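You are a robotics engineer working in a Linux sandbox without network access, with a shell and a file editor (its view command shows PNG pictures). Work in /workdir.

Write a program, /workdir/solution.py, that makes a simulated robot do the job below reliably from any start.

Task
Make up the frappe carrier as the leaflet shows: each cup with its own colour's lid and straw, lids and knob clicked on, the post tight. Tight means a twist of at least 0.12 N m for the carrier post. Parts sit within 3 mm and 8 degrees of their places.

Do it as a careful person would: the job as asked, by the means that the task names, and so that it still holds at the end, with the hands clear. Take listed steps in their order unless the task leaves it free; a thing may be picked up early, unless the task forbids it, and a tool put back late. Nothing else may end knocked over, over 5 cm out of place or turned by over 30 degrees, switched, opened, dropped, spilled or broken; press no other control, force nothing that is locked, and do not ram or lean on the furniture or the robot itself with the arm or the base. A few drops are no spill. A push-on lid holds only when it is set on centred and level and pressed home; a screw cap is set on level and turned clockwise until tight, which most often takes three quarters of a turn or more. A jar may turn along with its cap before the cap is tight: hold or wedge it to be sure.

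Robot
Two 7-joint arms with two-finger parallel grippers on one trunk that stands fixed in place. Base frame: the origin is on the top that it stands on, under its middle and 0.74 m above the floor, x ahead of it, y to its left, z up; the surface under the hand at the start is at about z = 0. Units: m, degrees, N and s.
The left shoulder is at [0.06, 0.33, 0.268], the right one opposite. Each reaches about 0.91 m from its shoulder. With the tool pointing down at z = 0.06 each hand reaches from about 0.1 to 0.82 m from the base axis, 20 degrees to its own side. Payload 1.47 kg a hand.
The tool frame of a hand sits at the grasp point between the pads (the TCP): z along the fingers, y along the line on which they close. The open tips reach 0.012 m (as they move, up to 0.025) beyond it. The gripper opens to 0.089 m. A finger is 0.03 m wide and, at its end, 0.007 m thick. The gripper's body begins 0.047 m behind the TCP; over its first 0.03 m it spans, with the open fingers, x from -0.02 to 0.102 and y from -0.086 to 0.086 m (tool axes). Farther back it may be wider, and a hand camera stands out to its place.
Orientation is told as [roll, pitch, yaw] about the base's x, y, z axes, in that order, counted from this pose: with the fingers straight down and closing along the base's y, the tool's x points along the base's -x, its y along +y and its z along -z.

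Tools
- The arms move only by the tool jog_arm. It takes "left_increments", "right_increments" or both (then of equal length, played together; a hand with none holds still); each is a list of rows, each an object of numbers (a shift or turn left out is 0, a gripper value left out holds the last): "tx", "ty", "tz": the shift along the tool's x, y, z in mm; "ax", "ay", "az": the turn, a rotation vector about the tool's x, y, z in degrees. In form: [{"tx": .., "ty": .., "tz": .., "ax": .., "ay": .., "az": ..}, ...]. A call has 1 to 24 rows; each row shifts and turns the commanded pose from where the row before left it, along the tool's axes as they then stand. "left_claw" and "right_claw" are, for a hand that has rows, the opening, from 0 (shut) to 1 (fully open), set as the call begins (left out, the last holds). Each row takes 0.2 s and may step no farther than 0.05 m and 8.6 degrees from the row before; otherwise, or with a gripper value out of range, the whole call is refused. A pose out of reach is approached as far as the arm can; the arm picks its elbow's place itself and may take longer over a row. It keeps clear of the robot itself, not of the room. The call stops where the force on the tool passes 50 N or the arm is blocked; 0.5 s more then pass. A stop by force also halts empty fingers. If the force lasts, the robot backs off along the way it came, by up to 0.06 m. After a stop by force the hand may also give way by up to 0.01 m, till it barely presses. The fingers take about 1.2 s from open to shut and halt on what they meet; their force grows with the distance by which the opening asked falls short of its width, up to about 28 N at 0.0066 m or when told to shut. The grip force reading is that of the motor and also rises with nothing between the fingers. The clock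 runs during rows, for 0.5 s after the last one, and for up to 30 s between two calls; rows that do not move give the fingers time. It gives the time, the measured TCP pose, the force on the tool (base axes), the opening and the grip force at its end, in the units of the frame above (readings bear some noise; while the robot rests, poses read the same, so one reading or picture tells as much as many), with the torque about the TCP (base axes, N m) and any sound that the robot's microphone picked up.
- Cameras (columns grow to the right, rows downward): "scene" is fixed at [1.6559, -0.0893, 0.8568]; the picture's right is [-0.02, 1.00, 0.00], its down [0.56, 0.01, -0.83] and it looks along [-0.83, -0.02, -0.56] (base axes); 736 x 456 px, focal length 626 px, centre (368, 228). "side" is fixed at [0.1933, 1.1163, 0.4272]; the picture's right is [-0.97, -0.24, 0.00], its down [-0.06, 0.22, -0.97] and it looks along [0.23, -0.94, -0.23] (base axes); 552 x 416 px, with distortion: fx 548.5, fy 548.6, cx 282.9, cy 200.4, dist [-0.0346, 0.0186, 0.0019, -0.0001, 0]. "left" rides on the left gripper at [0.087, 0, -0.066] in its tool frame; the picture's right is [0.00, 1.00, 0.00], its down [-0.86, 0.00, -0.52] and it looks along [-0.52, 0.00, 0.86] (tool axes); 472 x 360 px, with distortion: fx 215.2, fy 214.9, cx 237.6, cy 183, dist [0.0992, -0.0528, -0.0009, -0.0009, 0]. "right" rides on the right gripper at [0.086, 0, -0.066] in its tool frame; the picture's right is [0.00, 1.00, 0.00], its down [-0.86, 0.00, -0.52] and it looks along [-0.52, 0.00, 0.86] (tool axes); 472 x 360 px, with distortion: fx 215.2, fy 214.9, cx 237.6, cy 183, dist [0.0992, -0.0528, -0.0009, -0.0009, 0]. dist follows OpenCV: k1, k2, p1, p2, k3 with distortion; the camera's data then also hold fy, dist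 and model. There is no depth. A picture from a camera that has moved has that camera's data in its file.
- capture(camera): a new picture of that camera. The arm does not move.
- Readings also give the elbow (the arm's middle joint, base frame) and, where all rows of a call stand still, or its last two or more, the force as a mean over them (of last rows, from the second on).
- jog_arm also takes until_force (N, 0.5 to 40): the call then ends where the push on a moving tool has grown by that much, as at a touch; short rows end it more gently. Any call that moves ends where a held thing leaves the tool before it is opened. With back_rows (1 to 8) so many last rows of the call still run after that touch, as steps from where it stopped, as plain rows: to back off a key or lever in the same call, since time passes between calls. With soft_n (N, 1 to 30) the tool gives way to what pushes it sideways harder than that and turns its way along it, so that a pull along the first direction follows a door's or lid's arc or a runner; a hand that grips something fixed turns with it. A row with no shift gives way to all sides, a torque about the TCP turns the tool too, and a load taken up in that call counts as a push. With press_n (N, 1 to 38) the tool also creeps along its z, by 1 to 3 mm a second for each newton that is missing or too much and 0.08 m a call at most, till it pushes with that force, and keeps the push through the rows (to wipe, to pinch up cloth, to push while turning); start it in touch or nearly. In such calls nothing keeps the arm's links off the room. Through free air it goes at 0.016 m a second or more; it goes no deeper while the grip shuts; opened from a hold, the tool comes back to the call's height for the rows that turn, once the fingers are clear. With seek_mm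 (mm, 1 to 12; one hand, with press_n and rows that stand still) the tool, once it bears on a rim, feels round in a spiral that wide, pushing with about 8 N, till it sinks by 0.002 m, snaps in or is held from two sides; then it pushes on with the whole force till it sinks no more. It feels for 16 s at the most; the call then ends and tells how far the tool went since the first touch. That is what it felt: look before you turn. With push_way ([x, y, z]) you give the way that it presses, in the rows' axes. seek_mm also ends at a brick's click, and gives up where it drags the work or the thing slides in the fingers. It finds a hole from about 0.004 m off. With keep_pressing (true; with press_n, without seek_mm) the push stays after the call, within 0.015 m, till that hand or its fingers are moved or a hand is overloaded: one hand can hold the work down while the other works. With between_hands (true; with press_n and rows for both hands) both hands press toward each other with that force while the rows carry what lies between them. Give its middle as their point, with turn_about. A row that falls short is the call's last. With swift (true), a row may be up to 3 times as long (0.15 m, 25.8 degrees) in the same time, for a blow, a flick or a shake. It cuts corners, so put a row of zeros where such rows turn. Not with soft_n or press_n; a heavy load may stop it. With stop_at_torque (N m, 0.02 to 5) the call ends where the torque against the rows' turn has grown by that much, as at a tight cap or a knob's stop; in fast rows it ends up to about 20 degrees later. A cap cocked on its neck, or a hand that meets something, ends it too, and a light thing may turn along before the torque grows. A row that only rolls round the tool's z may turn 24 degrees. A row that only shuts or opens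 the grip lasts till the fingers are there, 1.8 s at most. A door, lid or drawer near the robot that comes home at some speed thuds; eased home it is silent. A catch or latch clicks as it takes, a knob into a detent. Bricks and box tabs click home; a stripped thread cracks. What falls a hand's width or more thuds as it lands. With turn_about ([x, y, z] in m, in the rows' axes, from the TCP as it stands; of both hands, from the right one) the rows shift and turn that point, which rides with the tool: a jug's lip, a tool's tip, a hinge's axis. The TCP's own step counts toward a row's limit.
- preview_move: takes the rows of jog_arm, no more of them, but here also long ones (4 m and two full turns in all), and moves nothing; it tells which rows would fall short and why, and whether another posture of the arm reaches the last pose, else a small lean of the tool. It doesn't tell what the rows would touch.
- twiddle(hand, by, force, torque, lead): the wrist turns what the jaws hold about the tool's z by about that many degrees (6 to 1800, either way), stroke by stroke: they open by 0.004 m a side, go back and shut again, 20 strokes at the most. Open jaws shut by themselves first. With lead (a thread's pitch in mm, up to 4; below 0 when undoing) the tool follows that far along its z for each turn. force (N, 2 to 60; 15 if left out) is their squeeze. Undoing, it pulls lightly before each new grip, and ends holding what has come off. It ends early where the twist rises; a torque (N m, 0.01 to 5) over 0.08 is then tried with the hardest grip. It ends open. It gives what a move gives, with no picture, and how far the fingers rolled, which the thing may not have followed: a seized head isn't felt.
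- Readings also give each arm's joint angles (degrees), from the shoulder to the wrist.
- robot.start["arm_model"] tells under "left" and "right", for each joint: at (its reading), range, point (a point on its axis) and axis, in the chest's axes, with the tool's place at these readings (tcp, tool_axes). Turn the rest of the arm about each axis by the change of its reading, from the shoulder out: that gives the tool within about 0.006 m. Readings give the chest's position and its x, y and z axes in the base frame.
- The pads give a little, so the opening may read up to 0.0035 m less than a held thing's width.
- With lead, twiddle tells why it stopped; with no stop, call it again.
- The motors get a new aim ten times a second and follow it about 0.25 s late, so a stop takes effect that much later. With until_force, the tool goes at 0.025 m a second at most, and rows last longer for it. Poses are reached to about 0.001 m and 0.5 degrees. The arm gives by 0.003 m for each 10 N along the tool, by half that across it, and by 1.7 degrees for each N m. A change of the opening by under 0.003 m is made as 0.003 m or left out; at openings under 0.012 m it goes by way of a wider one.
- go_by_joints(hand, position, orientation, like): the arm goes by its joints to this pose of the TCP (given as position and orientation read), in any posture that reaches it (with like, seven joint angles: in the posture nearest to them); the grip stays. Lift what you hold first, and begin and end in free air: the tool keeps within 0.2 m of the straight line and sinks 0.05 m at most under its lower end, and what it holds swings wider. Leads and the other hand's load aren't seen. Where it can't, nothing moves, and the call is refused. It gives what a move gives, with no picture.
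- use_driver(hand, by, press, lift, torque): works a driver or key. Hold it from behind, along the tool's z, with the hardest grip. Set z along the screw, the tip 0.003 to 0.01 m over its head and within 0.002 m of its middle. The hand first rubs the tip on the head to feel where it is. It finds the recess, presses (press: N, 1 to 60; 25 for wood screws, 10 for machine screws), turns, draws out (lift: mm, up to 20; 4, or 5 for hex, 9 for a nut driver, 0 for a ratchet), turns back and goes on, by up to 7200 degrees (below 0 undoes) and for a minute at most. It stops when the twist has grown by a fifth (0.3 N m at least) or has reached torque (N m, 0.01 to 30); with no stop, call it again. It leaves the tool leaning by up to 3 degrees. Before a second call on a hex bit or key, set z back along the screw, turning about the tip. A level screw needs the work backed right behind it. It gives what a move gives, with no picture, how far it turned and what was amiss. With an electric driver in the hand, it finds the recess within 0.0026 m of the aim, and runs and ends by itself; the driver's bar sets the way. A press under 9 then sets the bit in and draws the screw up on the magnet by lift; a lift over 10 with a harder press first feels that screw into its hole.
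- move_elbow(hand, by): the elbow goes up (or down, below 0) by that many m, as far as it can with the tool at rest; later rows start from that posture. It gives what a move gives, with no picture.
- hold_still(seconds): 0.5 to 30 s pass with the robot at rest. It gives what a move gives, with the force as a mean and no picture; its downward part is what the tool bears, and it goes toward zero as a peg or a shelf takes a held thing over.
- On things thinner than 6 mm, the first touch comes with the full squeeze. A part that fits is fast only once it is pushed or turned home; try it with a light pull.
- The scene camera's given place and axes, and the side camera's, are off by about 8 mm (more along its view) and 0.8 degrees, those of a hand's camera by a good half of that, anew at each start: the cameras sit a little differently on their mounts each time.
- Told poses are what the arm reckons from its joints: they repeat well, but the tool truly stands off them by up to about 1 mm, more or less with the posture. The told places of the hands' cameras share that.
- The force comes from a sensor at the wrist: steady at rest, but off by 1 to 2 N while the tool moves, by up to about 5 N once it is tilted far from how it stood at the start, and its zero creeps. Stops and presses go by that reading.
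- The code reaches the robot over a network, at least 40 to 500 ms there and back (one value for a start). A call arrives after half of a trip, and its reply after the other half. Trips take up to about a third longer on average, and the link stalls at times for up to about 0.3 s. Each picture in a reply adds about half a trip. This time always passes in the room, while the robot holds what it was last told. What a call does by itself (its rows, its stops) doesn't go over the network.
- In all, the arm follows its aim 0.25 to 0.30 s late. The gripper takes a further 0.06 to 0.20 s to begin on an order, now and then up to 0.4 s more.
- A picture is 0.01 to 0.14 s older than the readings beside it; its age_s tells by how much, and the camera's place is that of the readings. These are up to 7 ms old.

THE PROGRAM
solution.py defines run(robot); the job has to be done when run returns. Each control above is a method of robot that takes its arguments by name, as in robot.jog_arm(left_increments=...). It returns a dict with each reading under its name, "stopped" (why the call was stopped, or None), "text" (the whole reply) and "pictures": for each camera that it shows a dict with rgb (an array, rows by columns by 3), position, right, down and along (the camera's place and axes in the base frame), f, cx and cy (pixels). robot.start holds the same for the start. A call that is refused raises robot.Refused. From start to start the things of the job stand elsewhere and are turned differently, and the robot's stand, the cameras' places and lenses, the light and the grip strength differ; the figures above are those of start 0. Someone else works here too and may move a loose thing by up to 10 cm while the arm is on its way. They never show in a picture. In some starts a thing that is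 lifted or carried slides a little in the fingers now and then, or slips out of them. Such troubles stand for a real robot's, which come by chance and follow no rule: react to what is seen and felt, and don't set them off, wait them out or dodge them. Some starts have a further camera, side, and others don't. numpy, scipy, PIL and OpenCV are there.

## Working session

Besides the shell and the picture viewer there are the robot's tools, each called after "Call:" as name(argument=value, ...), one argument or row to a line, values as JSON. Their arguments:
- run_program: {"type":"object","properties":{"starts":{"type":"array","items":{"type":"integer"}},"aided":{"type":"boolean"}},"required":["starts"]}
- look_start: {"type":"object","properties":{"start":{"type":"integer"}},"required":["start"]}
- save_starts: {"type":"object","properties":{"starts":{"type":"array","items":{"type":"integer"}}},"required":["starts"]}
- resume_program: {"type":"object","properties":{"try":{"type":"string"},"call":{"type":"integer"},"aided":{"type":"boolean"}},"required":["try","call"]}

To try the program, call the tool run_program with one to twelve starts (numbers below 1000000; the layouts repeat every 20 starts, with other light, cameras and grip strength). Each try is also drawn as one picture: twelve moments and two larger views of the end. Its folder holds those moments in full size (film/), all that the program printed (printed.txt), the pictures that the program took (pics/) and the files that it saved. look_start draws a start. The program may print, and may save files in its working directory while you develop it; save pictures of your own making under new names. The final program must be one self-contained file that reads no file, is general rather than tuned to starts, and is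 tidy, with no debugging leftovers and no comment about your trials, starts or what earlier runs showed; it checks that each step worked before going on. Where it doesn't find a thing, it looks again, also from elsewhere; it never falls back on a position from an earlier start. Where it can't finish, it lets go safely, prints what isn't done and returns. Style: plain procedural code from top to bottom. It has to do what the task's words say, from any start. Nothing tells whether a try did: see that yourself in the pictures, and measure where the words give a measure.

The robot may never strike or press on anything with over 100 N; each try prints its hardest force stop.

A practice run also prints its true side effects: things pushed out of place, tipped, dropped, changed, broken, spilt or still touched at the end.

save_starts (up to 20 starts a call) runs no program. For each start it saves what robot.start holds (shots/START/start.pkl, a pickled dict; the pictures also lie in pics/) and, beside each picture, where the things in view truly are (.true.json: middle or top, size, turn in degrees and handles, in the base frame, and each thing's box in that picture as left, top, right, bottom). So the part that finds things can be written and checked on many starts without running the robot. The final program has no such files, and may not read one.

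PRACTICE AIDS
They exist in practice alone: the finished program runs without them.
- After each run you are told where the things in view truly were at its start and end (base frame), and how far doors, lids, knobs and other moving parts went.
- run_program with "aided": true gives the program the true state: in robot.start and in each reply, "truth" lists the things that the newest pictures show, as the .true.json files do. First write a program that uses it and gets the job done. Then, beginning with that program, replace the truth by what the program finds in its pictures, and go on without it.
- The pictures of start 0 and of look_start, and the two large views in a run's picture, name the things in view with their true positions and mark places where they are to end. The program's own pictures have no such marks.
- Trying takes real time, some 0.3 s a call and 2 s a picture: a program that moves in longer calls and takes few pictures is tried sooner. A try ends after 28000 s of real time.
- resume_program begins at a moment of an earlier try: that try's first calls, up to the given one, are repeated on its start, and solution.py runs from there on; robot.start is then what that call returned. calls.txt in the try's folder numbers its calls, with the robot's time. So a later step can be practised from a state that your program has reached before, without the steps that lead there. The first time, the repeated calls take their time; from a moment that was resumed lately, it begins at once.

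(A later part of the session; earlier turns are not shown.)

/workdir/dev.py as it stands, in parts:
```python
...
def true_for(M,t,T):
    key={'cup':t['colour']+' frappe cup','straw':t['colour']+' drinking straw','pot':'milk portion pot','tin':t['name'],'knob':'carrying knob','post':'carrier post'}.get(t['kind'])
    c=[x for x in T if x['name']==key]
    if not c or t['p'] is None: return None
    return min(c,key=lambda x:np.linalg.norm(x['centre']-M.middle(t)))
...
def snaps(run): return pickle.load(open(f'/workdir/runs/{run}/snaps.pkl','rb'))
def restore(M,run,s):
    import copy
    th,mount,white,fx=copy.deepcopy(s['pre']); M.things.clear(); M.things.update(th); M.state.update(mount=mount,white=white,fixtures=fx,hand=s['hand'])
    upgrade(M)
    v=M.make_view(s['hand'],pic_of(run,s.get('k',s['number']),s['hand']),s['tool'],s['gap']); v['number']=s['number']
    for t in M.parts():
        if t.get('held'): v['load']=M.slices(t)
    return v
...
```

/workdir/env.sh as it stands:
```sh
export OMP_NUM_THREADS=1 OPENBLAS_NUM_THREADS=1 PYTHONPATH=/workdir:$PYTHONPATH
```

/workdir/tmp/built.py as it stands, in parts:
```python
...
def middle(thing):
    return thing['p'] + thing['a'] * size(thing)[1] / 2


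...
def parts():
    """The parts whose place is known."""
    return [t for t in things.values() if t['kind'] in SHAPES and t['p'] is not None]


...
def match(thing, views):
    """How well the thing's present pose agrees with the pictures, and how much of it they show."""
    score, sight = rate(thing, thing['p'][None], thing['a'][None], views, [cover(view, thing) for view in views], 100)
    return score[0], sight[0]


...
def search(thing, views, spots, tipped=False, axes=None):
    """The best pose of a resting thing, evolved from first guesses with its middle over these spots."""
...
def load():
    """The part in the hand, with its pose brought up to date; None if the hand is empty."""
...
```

```bash
cd /workdir && . ./env.sh && for a in "014_start17 828 842" "014_start18 618 629" "014_start30 520 529"; do set -- $a; awk -v a=$2 -v b=$3 '$1+0>=a && $1+0<=b' runs/$1/log.txt | grep "> \|PRINT\|plan\|INJ" | sed -e 's/gap .* q /q /; s/  */ /g' | cut -c1-170; echo; done; python3 - <<'E'
import pickle,numpy as np
rows,good=pickle.load(open('tmp/fs.pkl','rb'))
P=np.array([g[2] for g in good]); Q=np.array([g[4] for g in good]); d=np.linalg.norm(P[:,:2]-[0.06,-0.33],axis=1)
print(len(P),np.sort(d)[:40].round(3)); 
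for j in range(7): print(j+1,np.percentile(Q[:,j],[0,0.1,0.5,2,50,98,99.5,99.9,100]))
E
```

```text
 828 2359.6 > jog_arm 18 {'right_claw': 1.0} [0.6339, -0.4269, 0.1384] [0.3, -0.2, -162.0] q [-8, 26, -2, 97, 0, 57, -28] 
 829 2365.0 > jog_arm 17 {'right_claw': 1.0} [0.6322, -0.4116, 0.1389] [-0.1, -0.1, -60.0] q [-21, 26, 15, 98, -8, 57, -123] 
 830 2369.2 = plan ([0.5887, -0.4192, 0.0419],..,0.0550,0.0690) blue cup p [ 0.6863 -0.4341 0.0329] tilt 88.7 ERR [1. 0.3 0.1] true tilt 88 
 831 2369.2 > jog_arm 23 {'right_claw': 0.78} [0.589, -0.4185, 0.1019] [-20.4, 41.7, 155.8] q [-36, 17, 28, 126, 139, 6, -132] 
 833 2380.0 > jog_arm 1 [0.5883, -0.4196, 0.0967] [-20.4, 41.7, 155.7] q [-35, 17, 27, 126, 140, 7, -134] 
 834 2382.5 > jog_arm 9 {'until_force': 5} [0.588, -0.4194, 0.0546] [-19.8, 41.5, 156.2] q [-30, 23, 20, 125, 149, 11, -145] 
 835 2384.9 > jog_arm 5 {'until_force': 5} [0.5881, -0.4192, 0.0421] [-20.5, 41.4, 155.8] q [-29, 24, 19, 124, 149, 13, -146] 
 836 2386.6 > jog_arm 1 {'right_claw': 0.0} [0.5886, -0.4195, 0.0424] [-20.4, 41.4, 155.9] q [-29, 24, 19, 124, 149, 13, -146] 
 838 2388.7 > jog_arm 5 [0.5882, -0.4193, 0.125] [-20.3, 41.4, 155.9] q [-43, 14, 37, 126, 130, 3, -123] 
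 839 2392.6 > jog_arm 17 [0.5441, -0.2162, 0.2395] [21.0, 37.4, -153.5] q [87, 7, -61, 118, 143, -28, -142] 
 840 2396.8 > jog_arm 17 [0.4593, -0.0542, 0.2711] [38.2, -17.1, -98.8] q [10, 43, 70, 95, 102, -94, -175] 
 840 2400.7 PRINT blue cup: the arm was stopped: it fell short
 841 2400.7 > jog_arm 4 [0.4577, -0.0534, 0.274] [38.2, -17.1, -98.8] q [10, 42, 71, 94, 103, -95, -175] 
 842 2401.6 > jog_arm 14 [0.442, -0.0696, 0.276] [37.9, -18.4, -95.2] q [3, 41, 78, 103, 102, -95, -175] 
 842 2403.2 PRINT blue cup: the arm was stopped: it fell short

 618 1845.6 > jog_arm 1 [0.5163, -0.3304, 0.1018] [-19.8, 41.6, 165.5] q [5, 2, -3, 144, 138, 14, -127] 
 619 1847.8 > jog_arm 9 {'until_force': 5} [0.5165, -0.3303, 0.0585] [-20.5, 41.6, 165.0] q [11, 9, -11, 143, 145, 21, -134] 
 620 1850.3 > jog_arm 5 {'until_force': 5} [0.5157, -0.3301, 0.0464] [-20.5, 41.6, 165.0] q [11, 11, -12, 143, 147, 23, -136] 
 621 1851.9 > jog_arm 1 {'right_claw': 0.0} [0.5155, -0.3296, 0.0467] [-20.0, 41.3, 165.0] q [11, 11, -12, 143, 147, 22, -136] 
 623 1853.3 > jog_arm 3 [0.5155, -0.3301, 0.0894] [-20.0, 41.3, 165.0] q [11, 4, -10, 144, 140, 15, -129] 
 624 1856.8 > jog_arm 17 [0.3725, -0.1671, 0.2903] [24.8, 36.1, -138.6] q [27, -25, 22, 137, 148, -40, -144] 
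 626 1860.8 INJECT blue cup
 627 1860.8 > jog_arm 1 {'right_claw': 0} [0.2928, -0.051, 0.2944] [37.5, -21.5, -82.4] q [7, 16, 82, 118, 124, -84, -175] 
 627 1867.2 PRINT blue cup: the blue cup slipped out of the fingers
 628 1867.2 > jog_arm 3 {'right_claw': 0.76} [0.2922, -0.0518, 0.3344] [37.8, -21.3, -82.4] q [1, 24, 94, 114, 120, -95, -176] 
 629 1868.4 > jog_arm 12 {'right_claw': 1.0} [0.2936, -0.0443, 0.3335] [35.3, -19.2, -82.6] q [2, 25, 93, 111, 120, -95, -176] 

 520 1617.5 > jog_arm 22 {'right_claw': 1.0} [0.3653, 0.1767, 0.23] [-0.1, 0.2, 179.6] q [-97, -26, 149, 85, 14, 72, 51] 
 522 1623.5 > jog_arm 15 {'right_claw': 1.0} [0.3124, 0.1754, 0.2299] [0.0, 0.2, -80.0] q [-91, -20, 150, 93, 11, 69, -44] 
 523 1628.2 > jog_arm 14 {'right_claw': 1.0} [0.1814, 0.1739, 0.2297] [-0.3, 0.0, 0.1] q [-78, -11, 152, 105, 5, 66, -107] 
 525 1631.7 > jog_arm 24 {'right_claw': 1.0} [0.1987, -0.3548, 0.2522] [-0.1, 0.0, -150.1] q [-138, 86, 156, 158, -24, 106, 4] 
 526 1647.5 > move_elbow {'by': 0.06} [0.1991, -0.3545, 0.252] [-0.1, -0.1, -150.0] q [-175, 76, 172, 160, -8, 96, -28] 
 528 1649.0 > jog_arm 22 {'right_claw': 1.0} [0.1839, -0.3754, 0.2705] [-0.3, 0.0, 106.8] q [-175, 78, 169, 157, -11, 101, 73] 
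 529 1653.7 > jog_arm 14 {'right_claw': 1.0} [0.1839, -0.3754, 0.2704] [-0.3, 0.0, 106.9] q [-175, 78, 169, 157, -11, 101, 73] 

11355 [0.084 0.084 0.085 0.085 0.086 0.09  0.09  0.091 0.092 0.109 0.109 0.118
 0.122 0.122 0.123 0.128 0.128 0.135 0.138 0.14  0.14  0.14  0.141 0.141
 0.141 0.141 0.142 0.142 0.148 0.151 0.151 0.152 0.152 0.152 0.152 0.152
 0.153 0.153 0.153 0.153]
1 [-176.    -165.646 -134.46   -75.92    28.     125.     158.     175.
  176.   ]
2 [-116.  -88.  -80.  -69.   10.   63.   71.   86.  102.]
3 [-137.    -106.     -92.     -82.       4.      93.92   142.     160.646
  172.   ]
4 [ 19.    39.    43.    50.08 114.   168.   172.   176.   177.  ]
5 [-129.   -102.    -83.    -59.      0.     60.    121.46  155.    173.  ]
6 [-95.    -59.336  11.     24.     60.    104.    114.23  128.938 152.   ]
7 [-176.    -160.    -144.    -133.      -1.     126.     141.     152.292
  165.   ]
```

```bash
cd /workdir && . ./env.sh && grep -h "go_by_joints" runs/014_*/log.txt | awk '$1+0>10' | sed -e 's/gap .* q /q /; s/  */ /g' | cut -c1-170 | head -40; awk '$1+0>=484 && $1+0<=520' runs/014_start30/log.txt | grep "> \|PRINT\|plan\|INJ" | sed -e 's/gap .* q /q /; s/  */ /g' | cut -c1-150
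```

```text
 658 2191.6 > go_by_joints [0.3098, -0.2299, 0.4203] [-0.1, 0.0, -157.2] q [21, -36, 0, 117, 0, 99, -1] 
 657 1948.9 PRINT blue cup: go_by_joints was refused: it found no way there; nothing moved
 661 1962.6 > go_by_joints [0.3095, -0.2297, 0.4197] [0.0, 0.3, -157.0] q [21, -37, 1, 118, 0, 99, -2] 
 638 2028.0 > go_by_joints [0.3104, -0.2302, 0.4195] [0.2, 0.0, -156.9] q [21, -36, 1, 117, 0, 99, -2] 
 484 1489.0 > jog_arm 14 {'right_claw': 1.0} [0.1822, 0.1749, 0.2301] [0.3, -0.1, 0.1] q [46, 11, 33, 105, -6, 65, -99] 
 486 1492.4 > jog_arm 13 {'right_claw': 1.0} [0.1901, -0.1389, 0.2308] [-0.1, 0.4, -88.5] q [35, -54, 16, 156, 13, 77, -50] 
 487 1510.7 > jog_arm 12 {'right_claw': 1.0} [0.1957, -0.356, 0.2677] [-0.2, -0.3, -149.8] q [2, -75, -6, 157, -6, 98, -31] 
 489 1513.7 > jog_arm 22 {'right_claw': 1.0} [0.176, -0.3833, 0.2666] [-0.1, 0.0, 74.8] q [-50, -80, 11, 158, 11, 101, 60] 
 490 1519.6 > move_elbow {'by': 0.01} [0.176, -0.3832, 0.2666] [-0.1, 0.0, 74.8] q [-39, -78, 6, 158, 6, 100, 69] 
 492 1520.7 > jog_arm 18 {'right_claw': 1.0} [0.1733, -0.3645, 0.2659] [0.0, 0.4, -162.1] q [11, -83, -12, 158, -12, 104, -11] 
 493 1526.2 > jog_arm 17 {'right_claw': 1.0} [0.1724, -0.3608, 0.2662] [0.1, 0.2, -131.6] q [-17, -80, 0, 159, 1, 101, -65] 
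 494 1528.6 > jog_arm 17 {'right_claw': 1.0} [0.1889, -0.3332, 0.2663] [0.3, 0.2, 124.6] q [-50, -86, 20, 156, 20, 108, 13] 
 495 1533.2 > jog_arm 17 {'right_claw': 1.0} [0.1813, -0.341, 0.2658] [-0.1, 0.3, 97.8] q [-26, -81, 9, 158, 9, 102, 59] 
 496 1535.6 > jog_arm 13 {'right_claw': 1.0} [0.1824, -0.3449, 0.2661] [-0.1, -0.1, -173.0] q [7, -79, -6, 158, -6, 101, -2] 
 497 1539.5 > jog_arm 12 {'right_claw': 1.0} [0.1834, -0.3471, 0.2667] [-0.1, 0.3, -111.5] q [-8, -78, 0, 158, 0, 100, -77] 
 499 1543.0 > jog_arm 21 {'right_claw': 1.0} [0.312, 0.0595, 0.1298] [0.6, 0.0, 165.0] q [-46, -52, 90, 122, 56, 71, 33] 
 500 1570.1 > move_elbow {'by': 0.1} [0.3119, 0.059, 0.1305] [0.2, 0.0, 165.0] q [-67, -12, 123, 126, 13, 48, 62] 
 502 1571.8 > jog_arm 19 {'right_claw': 1.0} [0.2943, 0.114, 0.1827] [0.0, -0.3, -90.3] q [-81, -11, 141, 114, 8, 58, -33] 
 504 1577.0 > jog_arm 13 {'right_claw': 1.0} [0.3014, 0.0607, 0.1829] [-0.2, -0.1, -179.4] q [-67, -2, 125, 124, 2, 55, 56] 
 505 1581.2 > jog_arm 13 {'right_claw': 1.0} [0.3081, 0.0174, 0.1836] [0.1, -0.2, 105.4] q [-72, 8, 128, 130, -8, 55, 135] 
 506 1584.4 PRINT sugar tin: the sugar tin is nowhere to be seen
 507 1584.4 > jog_arm 1 {'right_claw': 1.0} [0.3081, 0.0174, 0.1836] [0.1, -0.2, 105.4] q [-72, 8, 128, 130, -8, 55, 135] 
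 508 1589.7 > jog_arm 6 [0.3079, 0.017, 0.2537] [0.1, -0.2, 105.4] q [-71, 15, 130, 122, -12, 68, 139] 
 509 1591.5 > jog_arm 16 {'right_claw': 1.0} [0.3631, 0.0518, 0.2539] [-0.2, -0.1, -147.3] q [-65, -6, 114, 110, 6, 68, 14] 
 510 1596.2 > jog_arm 15 {'right_claw': 1.0} [0.408, 0.0803, 0.2756] [0.0, 0.0, -60.2] q [-87, -17, 129, 94, 14, 75, -80] 
 512 1599.8 > jog_arm 11 {'right_claw': 1.0} [0.3248, -0.0725, 0.2762] [0.1, 0.1, -119.8] q [-88, 29, 140, 129, -19, 74, 1] 
 513 1603.5 > move_elbow {'by': 0.02} [0.3252, -0.0729, 0.2763] [0.1, 0.1, -119.8] q [-109, 23, 157, 130, -9, 72, -8] 
 515 1604.7 > jog_arm 17 {'right_claw': 1.0} [0.6639, -0.1354, 0.2299] [-0.2, -0.1, -90.2] q [-138, -40, 142, 68, 24, 80, -84] 
 517 1609.5 > jog_arm 24 {'right_claw': 1.0} [0.7104, -0.3032, 0.2301] [-0.2, 0.0, 120.3] q [-147, -52, 119, 60, 44, 88, 43] 
 518 1616.0 > move_elbow {'by': 0.04} [0.71, -0.3033, 0.2299] [-0.1, 0.0, 120.3] q [-166, -40, 160, 62, 13, 80, 56] 
 520 1617.5 > jog_arm 22 {'right_claw': 1.0} [0.3653, 0.1767, 0.23] [-0.1, 0.2, 179.6] q [-97, -26, 149, 85, 14, 72, 51] 
```

```bash
cd /workdir && . ./env.sh && ./K 014_start29 545 610 | head -70
```

```text
546 = m_grip 0.639 pot 4 p [0.245 -0.114 0.007] tilt 1.0 held [0. 0.7 43.7] 1.1 ERR [-0.3 -0.5 -0.4] tt 0 m 0.64/1.0 v143 
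550 = m_grip 0.670 pot 4 p [0.395 0.014 0.041] tilt 3.7 held [-1.1 0.4 43.9] 4.7 ERR [0.2 -2.5 -1.6] tt 1 m 0.67/1.0 v144 
553 = feel_for_seat [0.395,0.014,0.016] pot 4 p [0.395 0.014 0.019] tilt 0.2 held [-1.1 0.4 43.9] 4.7 ERR [0.3 -1.4 -23.4] tt 1 
557 = m_seat 0.851 pot 4 p [0.395 0.016 0.016] tilt 0.2 ERR [0.1 -1. 0.2] tt 0 m 0.85/0.8 v145
557 = sits True pot 4 p [0.395 0.016 0.016] tilt 0.2 ERR [0.1 -1. 0.2] tt 0
557 = bring None pot 4 p [0.395 0.016 0.016] tilt 0.2 ERR [0.1 -1. 0.2] tt 0
557 CHECKPOINT 557 pot 4
557 bring sugar tin
557 = plan ([0.353,0.065,0.079],..,0.039,0.053) sugar tin p [0.353 0.065 0.008] tilt 0.0 ERR [-1.4 -0.3 0.1] tt 0 
559 = locate True sugar tin p [0.354 0.064 0.008] tilt 0.0 ERR [-0.7 -1.5 0.1] tt 0 m 0.65/1.0 v146 
564 = m_grip 0.525 sugar tin p [0.354 0.064 0.008] tilt 0.7 held [0.9 0. 70.6] 0.6 ERR [-0.5 -0.7 0.2] tt 0 m 0.53/1.0 v147 
568 = m_grip 0.616 sugar tin p [0.355 -0.024 0.040] tilt 0.3 held [0.8 0.2 70.5] 0.6 ERR [-0.7 -1.3 -0.2] tt 0 m 0.62/1.0 v148 
571 = feel_for_seat [0.355,-0.024,0.016] sugar tin p [0.355 -0.024 0.019] tilt 0.4 held [0.8 0.2 70.5] 0.6 ERR [-0.4 -1.4 -21.6] tt 0 
575 = m_seat 0.700 sugar tin p [0.355 -0.025 0.015] tilt 0.2 ERR [-0.7 -1.1 -0.1] tt 0 m 0.70/0.8 v149 
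575 = sits True sugar tin p [0.355 -0.025 0.015] tilt 0.2 ERR [-0.7 -1.1 -0.1] tt 0 
575 = bring None sugar tin p [0.355 -0.025 0.015] tilt 0.2 ERR [-0.7 -1.1 -0.1] tt 0
575 CHECKPOINT 575 sugar tin
575 bring coffee tin
575 = plan ([0.273,0.124,0.079],..,0.039,0.053) coffee tin p [0.272 0.122 0.008] tilt 0.0 ERR [0. -1.3 0.2] tt 0 
577 = locate True coffee tin p [0.271 0.123 0.008] tilt 0.0 ERR [-0.8 -0.9 0.2] tt 0 m 0.70/1.0 v150 
582 = m_grip 0.661 coffee tin p [0.272 0.122 0.008] tilt 0.5 held [10.2 1.2 71.2] 10.4 ERR [-0.2 -1.7 0.2] tt 0 m 0.66/1.0 v151 
585 INJECT coffee tin
586 PRINT coffee tin: the coffee tin slipped out of the fingers
601 = study True coffee tin p [0.285 0.086 0.029] tilt 92.2 ERR [-0.6 -1.4 1.5] tt 90 m 0.49/1.0 v157
601 = plan ([0.284,0.098,0.043],..,0.037,0.044) coffee tin p [0.285 0.086 0.029] tilt 92.2 ERR [-0.6 -1.4 1.5] tt 90
610 = study True coffee tin p [0.285 0.086 0.030] tilt 92.5 ERR [-0.7 -1.6 1.8] tt 90 m 0.51/1.0 v161
610 = locate False coffee tin p [0.285 0.086 0.030] tilt 92.5 ERR [-0.7 -1.6 1.8] tt 90 m 0.51/1.0 v161
610 = plan ([0.284,0.098,0.044],..,0.037,0.051) coffee tin p [0.285 0.086 0.030] tilt 92.5 ERR [-0.7 -1.6 1.8] tt 90
```

```bash
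cd /workdir && . ./env.sh && ./L 014_start29 610 640 | grep -v look_at | head -50; python3 - <<'E'
import cv2,numpy as np
a=[cv2.imread(f'runs/014_start29/v{k}.jpg') for k in (161,162)]
print([x.shape for x in a if x is not None]); cv2.imwrite('tmp/o.png',np.hstack([x for x in a if x is not None]))
E
```

```text
 610 1681.9 = study True coffee tin p [0.2852 0.0863 0.0303] tilt 92.5 ERR [-0.7 -1.6 1.8] tt 90 m 0.51/1.0 v161 cpu 7.1
 610 1681.9 = locate False coffee tin p [0.2852 0.0863 0.0303] tilt 92.5 ERR [-0.7 -1.6 1.8] tt 90 m 0.51/1.0 v161 cpu 8.6
 610 1681.9 = plan ([0.2844,0.0981,0.044],..,0.0370,0.0510) coffee tin p [0.2852 0.0863 0.0303] tilt 92.5 ERR [-0.7 -1.6 1.8] tt 90 cpu 8.2
 611 1681.9 > j 11 {'claw': 0.57} [0.2849,0.0984,0.1035] [29.9,2.8,137.2] gap 0.0507 F [0.3,-0.9,-0.6] 
 612 1699.2 = locate True coffee tin p [0.2852 0.0863 0.0303] tilt 92.5 ERR [-0.7 -1.6 1.8] tt 90 m 0.37/0.7 v162 
 613 1699.2 > j 1 [0.2838,0.0983,0.0991] [30.0,2.3,137.2] gap 0.0507 F [0.1,-0.7,-0.3] 
 614 1701.5 > j 9 {'uf': 5} [0.2858,0.0978,0.0578] [30.0,2.4,136.6] gap 0.0519 F [0.1,-1.4,2.1] 
 615 1704.0 > j 5 {'uf': 5} [0.2828,0.0977,0.043] [30.4,2.5,137.4] gap 0.0507 F [0.3,-1.5,-0.4] STOP row 5 : touch
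 616 1706.1 > j 1 {'claw': 0.0} [0.2841,0.0981,0.0436] [30.2,2.5,137.4] gap 0.0378 F [0.3,-1.0,-0.4] 
 617 1708.1 = measure_grip 0.4295 coffee tin p [0.2847 0.0861 0.0306] tilt 92.3 held [ 8. 0.5 15.8] 90.3 ERR [ 1.3 -0.4 2.2] tt 90 m 0.43/1.0 v163 
 617 1708.1 = take ([0.3425,0.1568,0.0265],[-0.5019,-0.8647,0.0175],89) coffee tin p [0.2847 0.0861 0.0306] tilt 92.3 held [ 8. 0.5 15.8] 90.3 ERR [ 1.3 -0.4 2.2] tt 90 cpu 28.3
 617 1708.1 set_down coffee tin ([0.3425,0.1568,0.0265],[-0.5019,-0.8647,0.0175],89)
 618 1708.1 > j 5 [0.2833,0.0979,0.1261] [30.2,2.6,137.4] gap 0.0378 F [0.1,-0.7,-1.6] 
 619 1711.8 > j 13 [0.3123,0.1255,0.0926] [10.3,-11.1,-171.1] gap 0.0378 F [-0.1,-0.6,-1.0] 
 620 1715.0 > j 13 [0.3386,0.1505,0.0926] [0.1,-1.2,-121.3] gap 0.0378 F [-0.1,-1.1,-0.4] 
 621 1718.3 > j 6 {'uf': 5} [0.338,0.1517,0.0701] [0.1,-1.4,-120.8] gap 0.0378 F [-0.7,-0.6,3.5] 
 622 1720.1 = measure_grip 0.5287 coffee tin p [0.342 0.1572 0.0564] tilt 89.1 held [ 7.1 0.6 13.6] 90.5 ERR [1.1 0.7 3.9] tt 85 m 0.53/1.0 v164 
 623 1720.1 > j 4 {'uf': 4} [0.3395,0.1517,0.0525] [0.1,-1.4,-121.3] gap 0.0374 F [1.2,0.3,3.4] 
 624 1722.8 > j 12 {'uf': 2.5} [0.3384,0.1509,0.0449] [0.1,-1.3,-121.4] gap 0.0374 F [0.2,-0.5,0.3] STOP row 8 : touch
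 625 1725.0 > j 1 {'claw': 0.57} [0.3379,0.1502,0.0447] [0.1,-1.3,-121.4] gap 0.0503 F [0.0,-0.8,0.1] 
 626 1726.2 > j 5 [0.3377,0.1507,0.1053] [0.1,-1.3,-121.4] gap 0.0503 F [0.1,-1.0,0.1] 
 626 1727.8 = set_down None coffee tin p [0.3424 0.1564 0.0265] tilt 89.0 ERR [ 1.3 0. -25.9] tt 85 cpu 2.1
 626 1727.8 take coffee tin
 626 1727.8 study coffee tin
 627 1727.8 > j 9 {'claw': 1.0} [0.3346,0.1418,0.1313] [0.0,-0.3,-120.1] gap 0.0885 F [-0.1,-1.0,0.0] 
 629 1730.7 > j 18 {'claw': 1.0} [0.3094,0.1322,0.1329] [0.2,-0.2,-14.9] gap 0.0885 F [-0.1,-0.8,-0.2] 
 631 1735.7 > j 17 {'claw': 1.0} [0.3242,0.1223,0.1315] [-0.1,0.0,-130.1] gap 0.0885 F [0.0,-1.0,0.2] 
 632 1740.7 > j 16 {'claw': 1.0} [0.3366,0.1143,0.1312] [0.3,-0.3,135.0] gap 0.0885 F [-0.1,-0.8,0.2] 
 633 1744.5 = study True coffee tin p [0.3377 0.1488 0.0293] tilt 91.5 ERR [-0.6 -0.9 1.4] tt 90 m 0.52/1.0 v167 cpu 6.5
 633 1744.5 = plan ([0.2895,0.117,0.0372],..,0.0390,0.0530) coffee tin p [0.3377 0.1488 0.0293] tilt 91.5 ERR [-0.6 -0.9 1.4] tt 90 cpu 8.2
 634 1744.5 > j 14 {'claw': 0.6} [0.2899,0.1165,0.0975] [0.0,-18.1,-146.7] gap 0.0534 F [-0.1,-1.4,-0.2] 
 635 1760.9 = locate True coffee tin p [0.3377 0.1487 0.0293] tilt 91.5 ERR [-0.7 -1. 1.4] tt 90 m 0.63/1.0 v168 
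 636 1760.9 > j 1 [0.2893,0.1174,0.0918] [0.3,-18.6,-146.8] gap 0.0534 F [-0.1,-1.1,-0.4] 
 637 1763.2 > j 9 {'uf': 5} [0.2892,0.1171,0.0621] [-0.1,-18.8,-146.6] gap 0.0534 F [-0.3,-1.1,0.5] STOP row 8 : touch
 637 1765.4 PRINT coffee tin: the fingers met something on their way to the coffee tin
 637 1765.4 recover
 638 1765.4 > j 1 {'claw': 0.73} [0.2892,0.1171,0.062] [-0.1,-18.8,-146.6] gap 0.0655 F [-0.2,-1.3,-0.3] 
 639 1766.6 > j 6 [0.289,0.1166,0.1321] [-0.2,-18.8,-146.6] gap 0.0655 F [-0.2,-1.1,-0.2] 
 639 1768.4 = recover None 
 639 1768.4 take coffee tin
 639 1768.4 study coffee tin
 640 1768.4 > j 11 {'claw': 1.0} [0.3104,0.1472,0.1331] [0.1,-0.1,-89.8] gap 0.0885 F [-0.2,-0.7,0.1] 
[(720, 944, 3), (720, 944, 3)]
```

View /workdir/tmp/o.png

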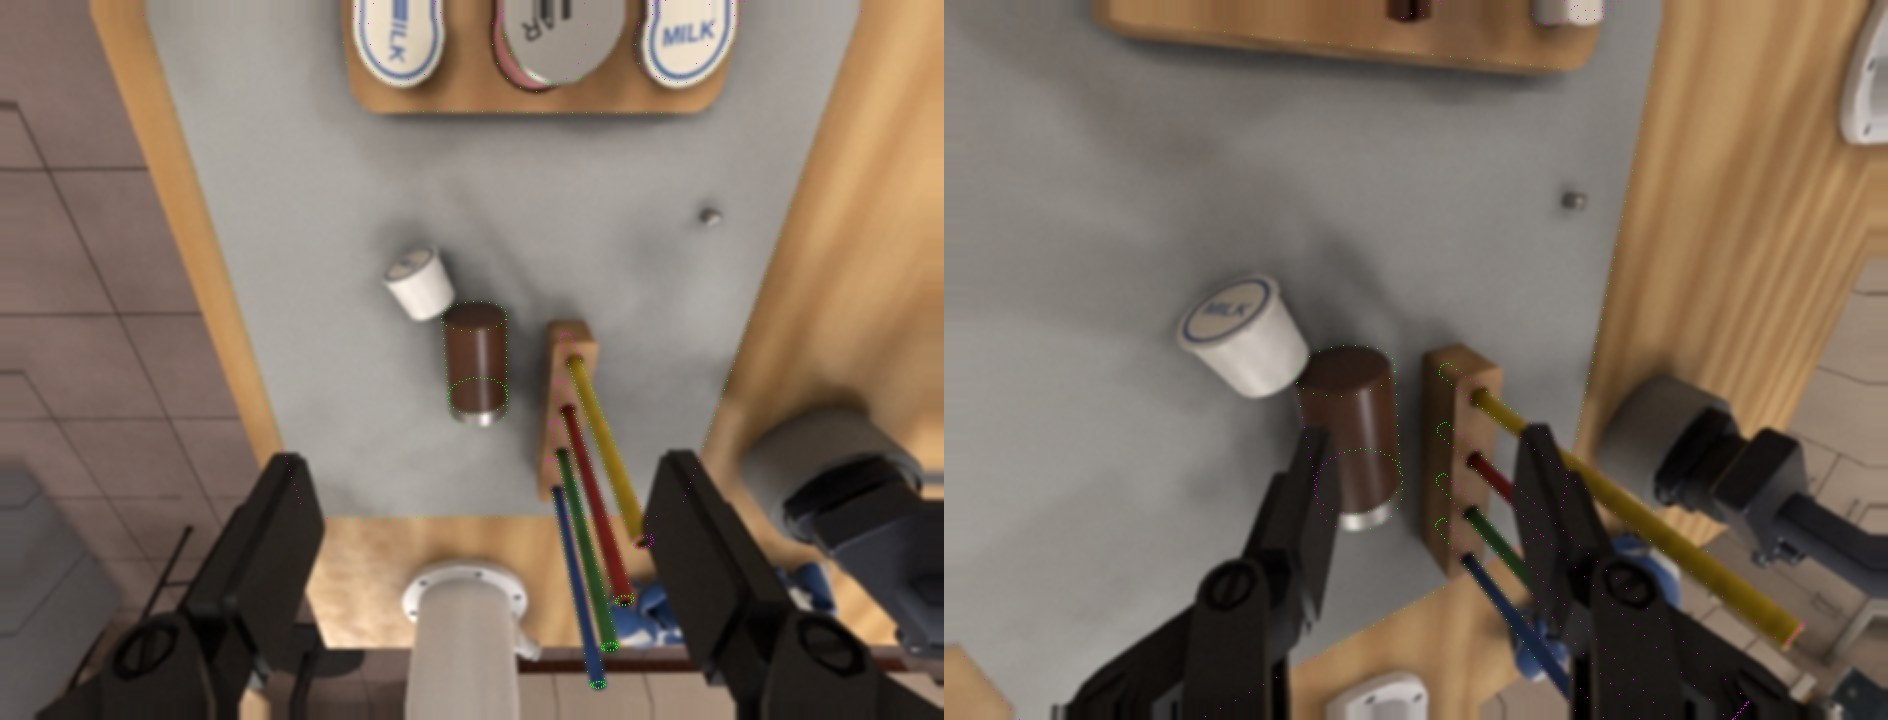

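```bash
cd /workdir && . ./env.sh && grep -H "= sits True\|= measure_seat" runs/01[24]_*/log.txt | python3 -c "
import sys,re,numpy as np
for l in sys.stdin:
    m=re.search(r'ERR \[([^]]*)\] true tilt (\d+)',l)
    if m and 'sits True' in l:
        e=np.array(m[1].split(),float)
        if abs(e[2])>2 or int(m[2])>4 or np.hypot(*e[:2])>3: print(re.sub(' +',' ',l.strip())[5:190])
"
```

```text
012_start23/log.txt: 422 999.3 = sits True red straw p [ 0.4729 -0.2009 0.0179] tilt 0.0 ERR [-0.1 -0.8 -2.1] true tilt 0
012_start24/log.txt: 170 467.4 = sits True milk pot 3 p [ 0.4317 -0.0194 0.0159] tilt 0.3 ERR [-0.3 -3.4 -0.1] true tilt 0
012_start24/log.txt: 494 1142.6 = sits True yellow straw p [ 0.5331 -0.1386 0.0179] tilt 0.2 ERR [-1.1 -0.8 -2.1] true tilt 3 cpu 4.1
012_start24/log.txt: 534 1236.4 = sits True blue straw p [ 0.4071 -0.1348 0.0179] tilt 0.1 ERR [ 0.1 -1.7 -2.1] true tilt 0
012_start33/log.txt: 250 636.7 = sits True milk pot 3 p [0.465 0.0141 0.0159] tilt 0.1 ERR [ 5. 7.1 -12.1] true tilt 180
012_start33/log.txt: 683 1528.4 = sits True red straw p [ 0.508 -0.167 0.018] tilt 0.1 ERR [-1.1 -3. -2. ] true tilt 1
012_start33/log.txt: 729 1621.4 = sits True yellow straw p [ 0.5679 -0.1033 0.0187] tilt 0.3 ERR [-3.2 0.3 -1.3] true tilt 2 cpu 4.0
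014_start16/log.txt: 271 826.2 = sits True milk pot 3 p [0.4672 0.0152 0.0162] tilt 0.0 ERR [ 1.2 -2.8 0.2] true tilt 0 cpu 2.2
```

```bash
cd /workdir && . ./env.sh && ls runs/014_start31 | grep -v "^v\|state" ; for s in 12 14 31; do grep "sits True milk\|FAILED" runs/014_start$s/log.txt | sed 's/  */ /g' | cut -c1-150; python3 - <<E
from dev import *
S=snaps('014_start$s'); 
print([ (x['centre'],x['tilt']) for x in S[-1]['truth'] if 'pot' in x['name']])
last={}
for s in S:
    for x in s['truth']:
        if 'pot' in x['name'] and 0.033<x['centre'][2]<0.04: print(s['n'],s['what'],s['name'],np.round(x['centre'],3),x['tilt']); break
E
done 2>&1 | awk '!seen[$NF $(NF-1) $(NF-2) $(NF-3)]++' | head -60
```

```text
built.py
calls.txt
film
film.png
log.txt
pics
printed.txt
snaps.pkl
solution.py
texts.txt
 153 557.7 FAILED post
 153 557.7 FAILED knob
 199 695.9 = sits True milk pot 1 p [ 0.623 -0.143 0.0162] tilt 0.0 ERR [-1. -1. 0.2] true tilt 0 cpu 2.1
 294 995.7 = sits True milk pot 2 p [ 0.3868 -0.0631 0.0161] tilt 0.1 ERR [-0.2 -1.1 0.1] true tilt 0 cpu 2.2
 360 1179.4 = sits True milk pot 3 p [0.465 0.0157 0.0162] tilt 0.1 ERR [-1. -0.3 0.2] true tilt 0 cpu 2.3
 419 1386.2 FAILED milk pot 4
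 510 1746.5 FAILED sugar tin
 510 1746.5 FAILED knob
 730 2407.1 FAILED green cup
[([0.624, -0.143, 0.03], 0), ([0.466, 0.016, 0.03], 0), ([0.385, -0.062, 0.035], 44), ([0.333, 0.104, 0.024], 83)]
238 measure_grip milk pot 2 [ 0.174 -0.052  0.039] 74
338 measure_grip milk pot 3 [ 0.315 -0.192  0.038] 1
440 measure_carrier carrier [ 0.385 -0.062  0.035] 44
 359 1128.5 FAILED milk pot 2
 452 1360.3 = sits True milk pot 3 p [0.4661 0.0189 0.0161] tilt 0.1 ERR [-0.9 -0.1 0.1] true tilt 0 
 503 1494.1 = sits True milk pot 4 p [ 0.3857 -0.0599 0.0162] tilt 0.1 ERR [-1.3 0.1 0.2] true tilt 0 cpu 2.0
 840 2394.8 FAILED red lid
[([0.467, 0.019, 0.03], 0), ([0.542, -0.218, 0.035], 42), ([0.316, -0.193, 0.016], 83), ([0.387, -0.06, 0.03], 0)]
296 study milk pot 2 [ 0.543 -0.218  0.035] 45
325 study milk pot 2 [ 0.542 -0.218  0.035] 42
 378 1156.4 FAILED milk pot 3
 633 1931.6 FAILED coffee tin
 802 2316.3 FAILED red cup
[([0.464, -0.201, 0.031], 83), ([0.438, -0.016, 0.03], 0), ([0.355, -0.089, 0.036], 53), ([0.525, -0.049, 0.024], 83)]
298 measure_carrier carrier [ 0.354 -0.089  0.036] 55
426 measure_grip milk pot 4 [ 0.355 -0.089  0.036] 55
492 measure_carrier carrier [ 0.355 -0.089  0.036] 54
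781 measure_grip red cup [ 0.355 -0.089  0.036] 53
```

```bash
cd /workdir && . ./env.sh && cat > tmp/pl.py <<'E'
# scores of placed parts in every snapshot: true-in-place vs disturbed
from dev import *
import collections
M=load(); R=collections.defaultdict(list)
for run in sys.argv[1:]:
    S=snaps(run); seen=set()
    for s in S:
        if s['k'] in seen or not s['truth']: continue
        seen.add(s['k'])
        try: v=restore(M,run,s)
        except Exception as e: continue
        for t in M.parts():
            if t['placed'] and not t.get('failed') and t['kind'] in('pot','tin','cup') and np.linalg.norm(M.middle(t)-v['eye'])<0.45:
                q=true_for(M,t,s['truth']); sc,sight=M.match(t,[v])
                if q is None or sight<0.6: continue
                bad=q['tilt']>8 or np.linalg.norm(q['centre']-M.middle(t))>0.006
                R[t['kind'],bad].append(sc)
                if bad and np.linalg.norm(q['centre']-M.middle(t))<0.02: print(run,s['n'],t['name'],'%.2f %.2f'%(sc,sight),q['tilt'],((M.middle(t)-q['centre'])*1000).round())
for k,v in sorted(R.items()): print(k,len(v),np.percentile(v,[0,1,5,10,25,50,90,100]).round(2))
E
python3 tmp/pl.py 014_start12 014_start31 014_start16 014_start29 2>&1 | tail -60
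```

```text
014_start31 298 milk pot 1 0.48 0.76 55 [-1. -0. -6.]
014_start31 304 milk pot 1 0.37 0.74 55 [-0.  0. -6.]
014_start31 317 milk pot 1 0.40 0.74 55 [-1.  0. -6.]
014_start31 338 milk pot 1 0.41 0.67 55 [-1.  0. -6.]
014_start31 352 milk pot 1 0.47 0.77 55 [-1. -0. -6.]
014_start31 369 milk pot 1 0.43 0.77 55 [-0. -0. -6.]
014_start31 376 milk pot 1 0.30 0.76 55 [-0.  0. -6.]
014_start31 393 milk pot 1 0.33 0.68 55 [-0.  0. -6.]
014_start31 395 milk pot 1 0.39 0.77 55 [-0.  0. -6.]
014_start31 398 milk pot 1 0.32 0.63 55 [-0. -0. -6.]
014_start31 405 milk pot 1 0.43 0.75 55 [-0. -0. -6.]
014_start31 494 milk pot 1 0.32 0.76 54 [-1. -0. -6.]
014_start31 503 milk pot 1 0.35 0.79 54 [-1. -0. -6.]
014_start31 510 milk pot 1 0.39 0.77 54 [-1.  1. -6.]
014_start31 530 milk pot 1 0.37 0.70 54 [-1.  0. -6.]
014_start31 557 milk pot 1 0.42 0.63 54 [-2.  0. -6.]
014_start31 668 milk pot 1 0.39 0.64 54 [-2. -0. -6.]
014_start31 712 milk pot 1 0.30 0.76 54 [-1.  1. -6.]
014_start31 731 milk pot 1 0.30 0.76 54 [-1.  1. -6.]
014_start31 739 milk pot 1 0.31 0.76 54 [-2.  0. -6.]
014_start31 747 milk pot 1 0.30 0.76 54 [-1.  0. -6.]
014_start29 311 milk pot 2 0.48 0.76 42 [-3. -1. -5.]
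014_start29 314 milk pot 2 0.52 0.76 42 [-1. -1. -5.]
('cup', np.False_) 40 [0.36 0.37 0.41 0.58 0.7  0.76 0.81 0.84]
('pot', np.False_) 208 [0.35 0.53 0.65 0.68 0.73 0.79 0.88 0.92]
('pot', True) 48 [0.22 0.22 0.23 0.27 0.3  0.33 0.47 0.62]
('tin', np.False_) 49 [0.45 0.46 0.52 0.52 0.55 0.59 0.73 0.75]
('tin', True) 3 [0.23 0.23 0.23 0.23 0.25 0.27 0.3  0.3 ]
```

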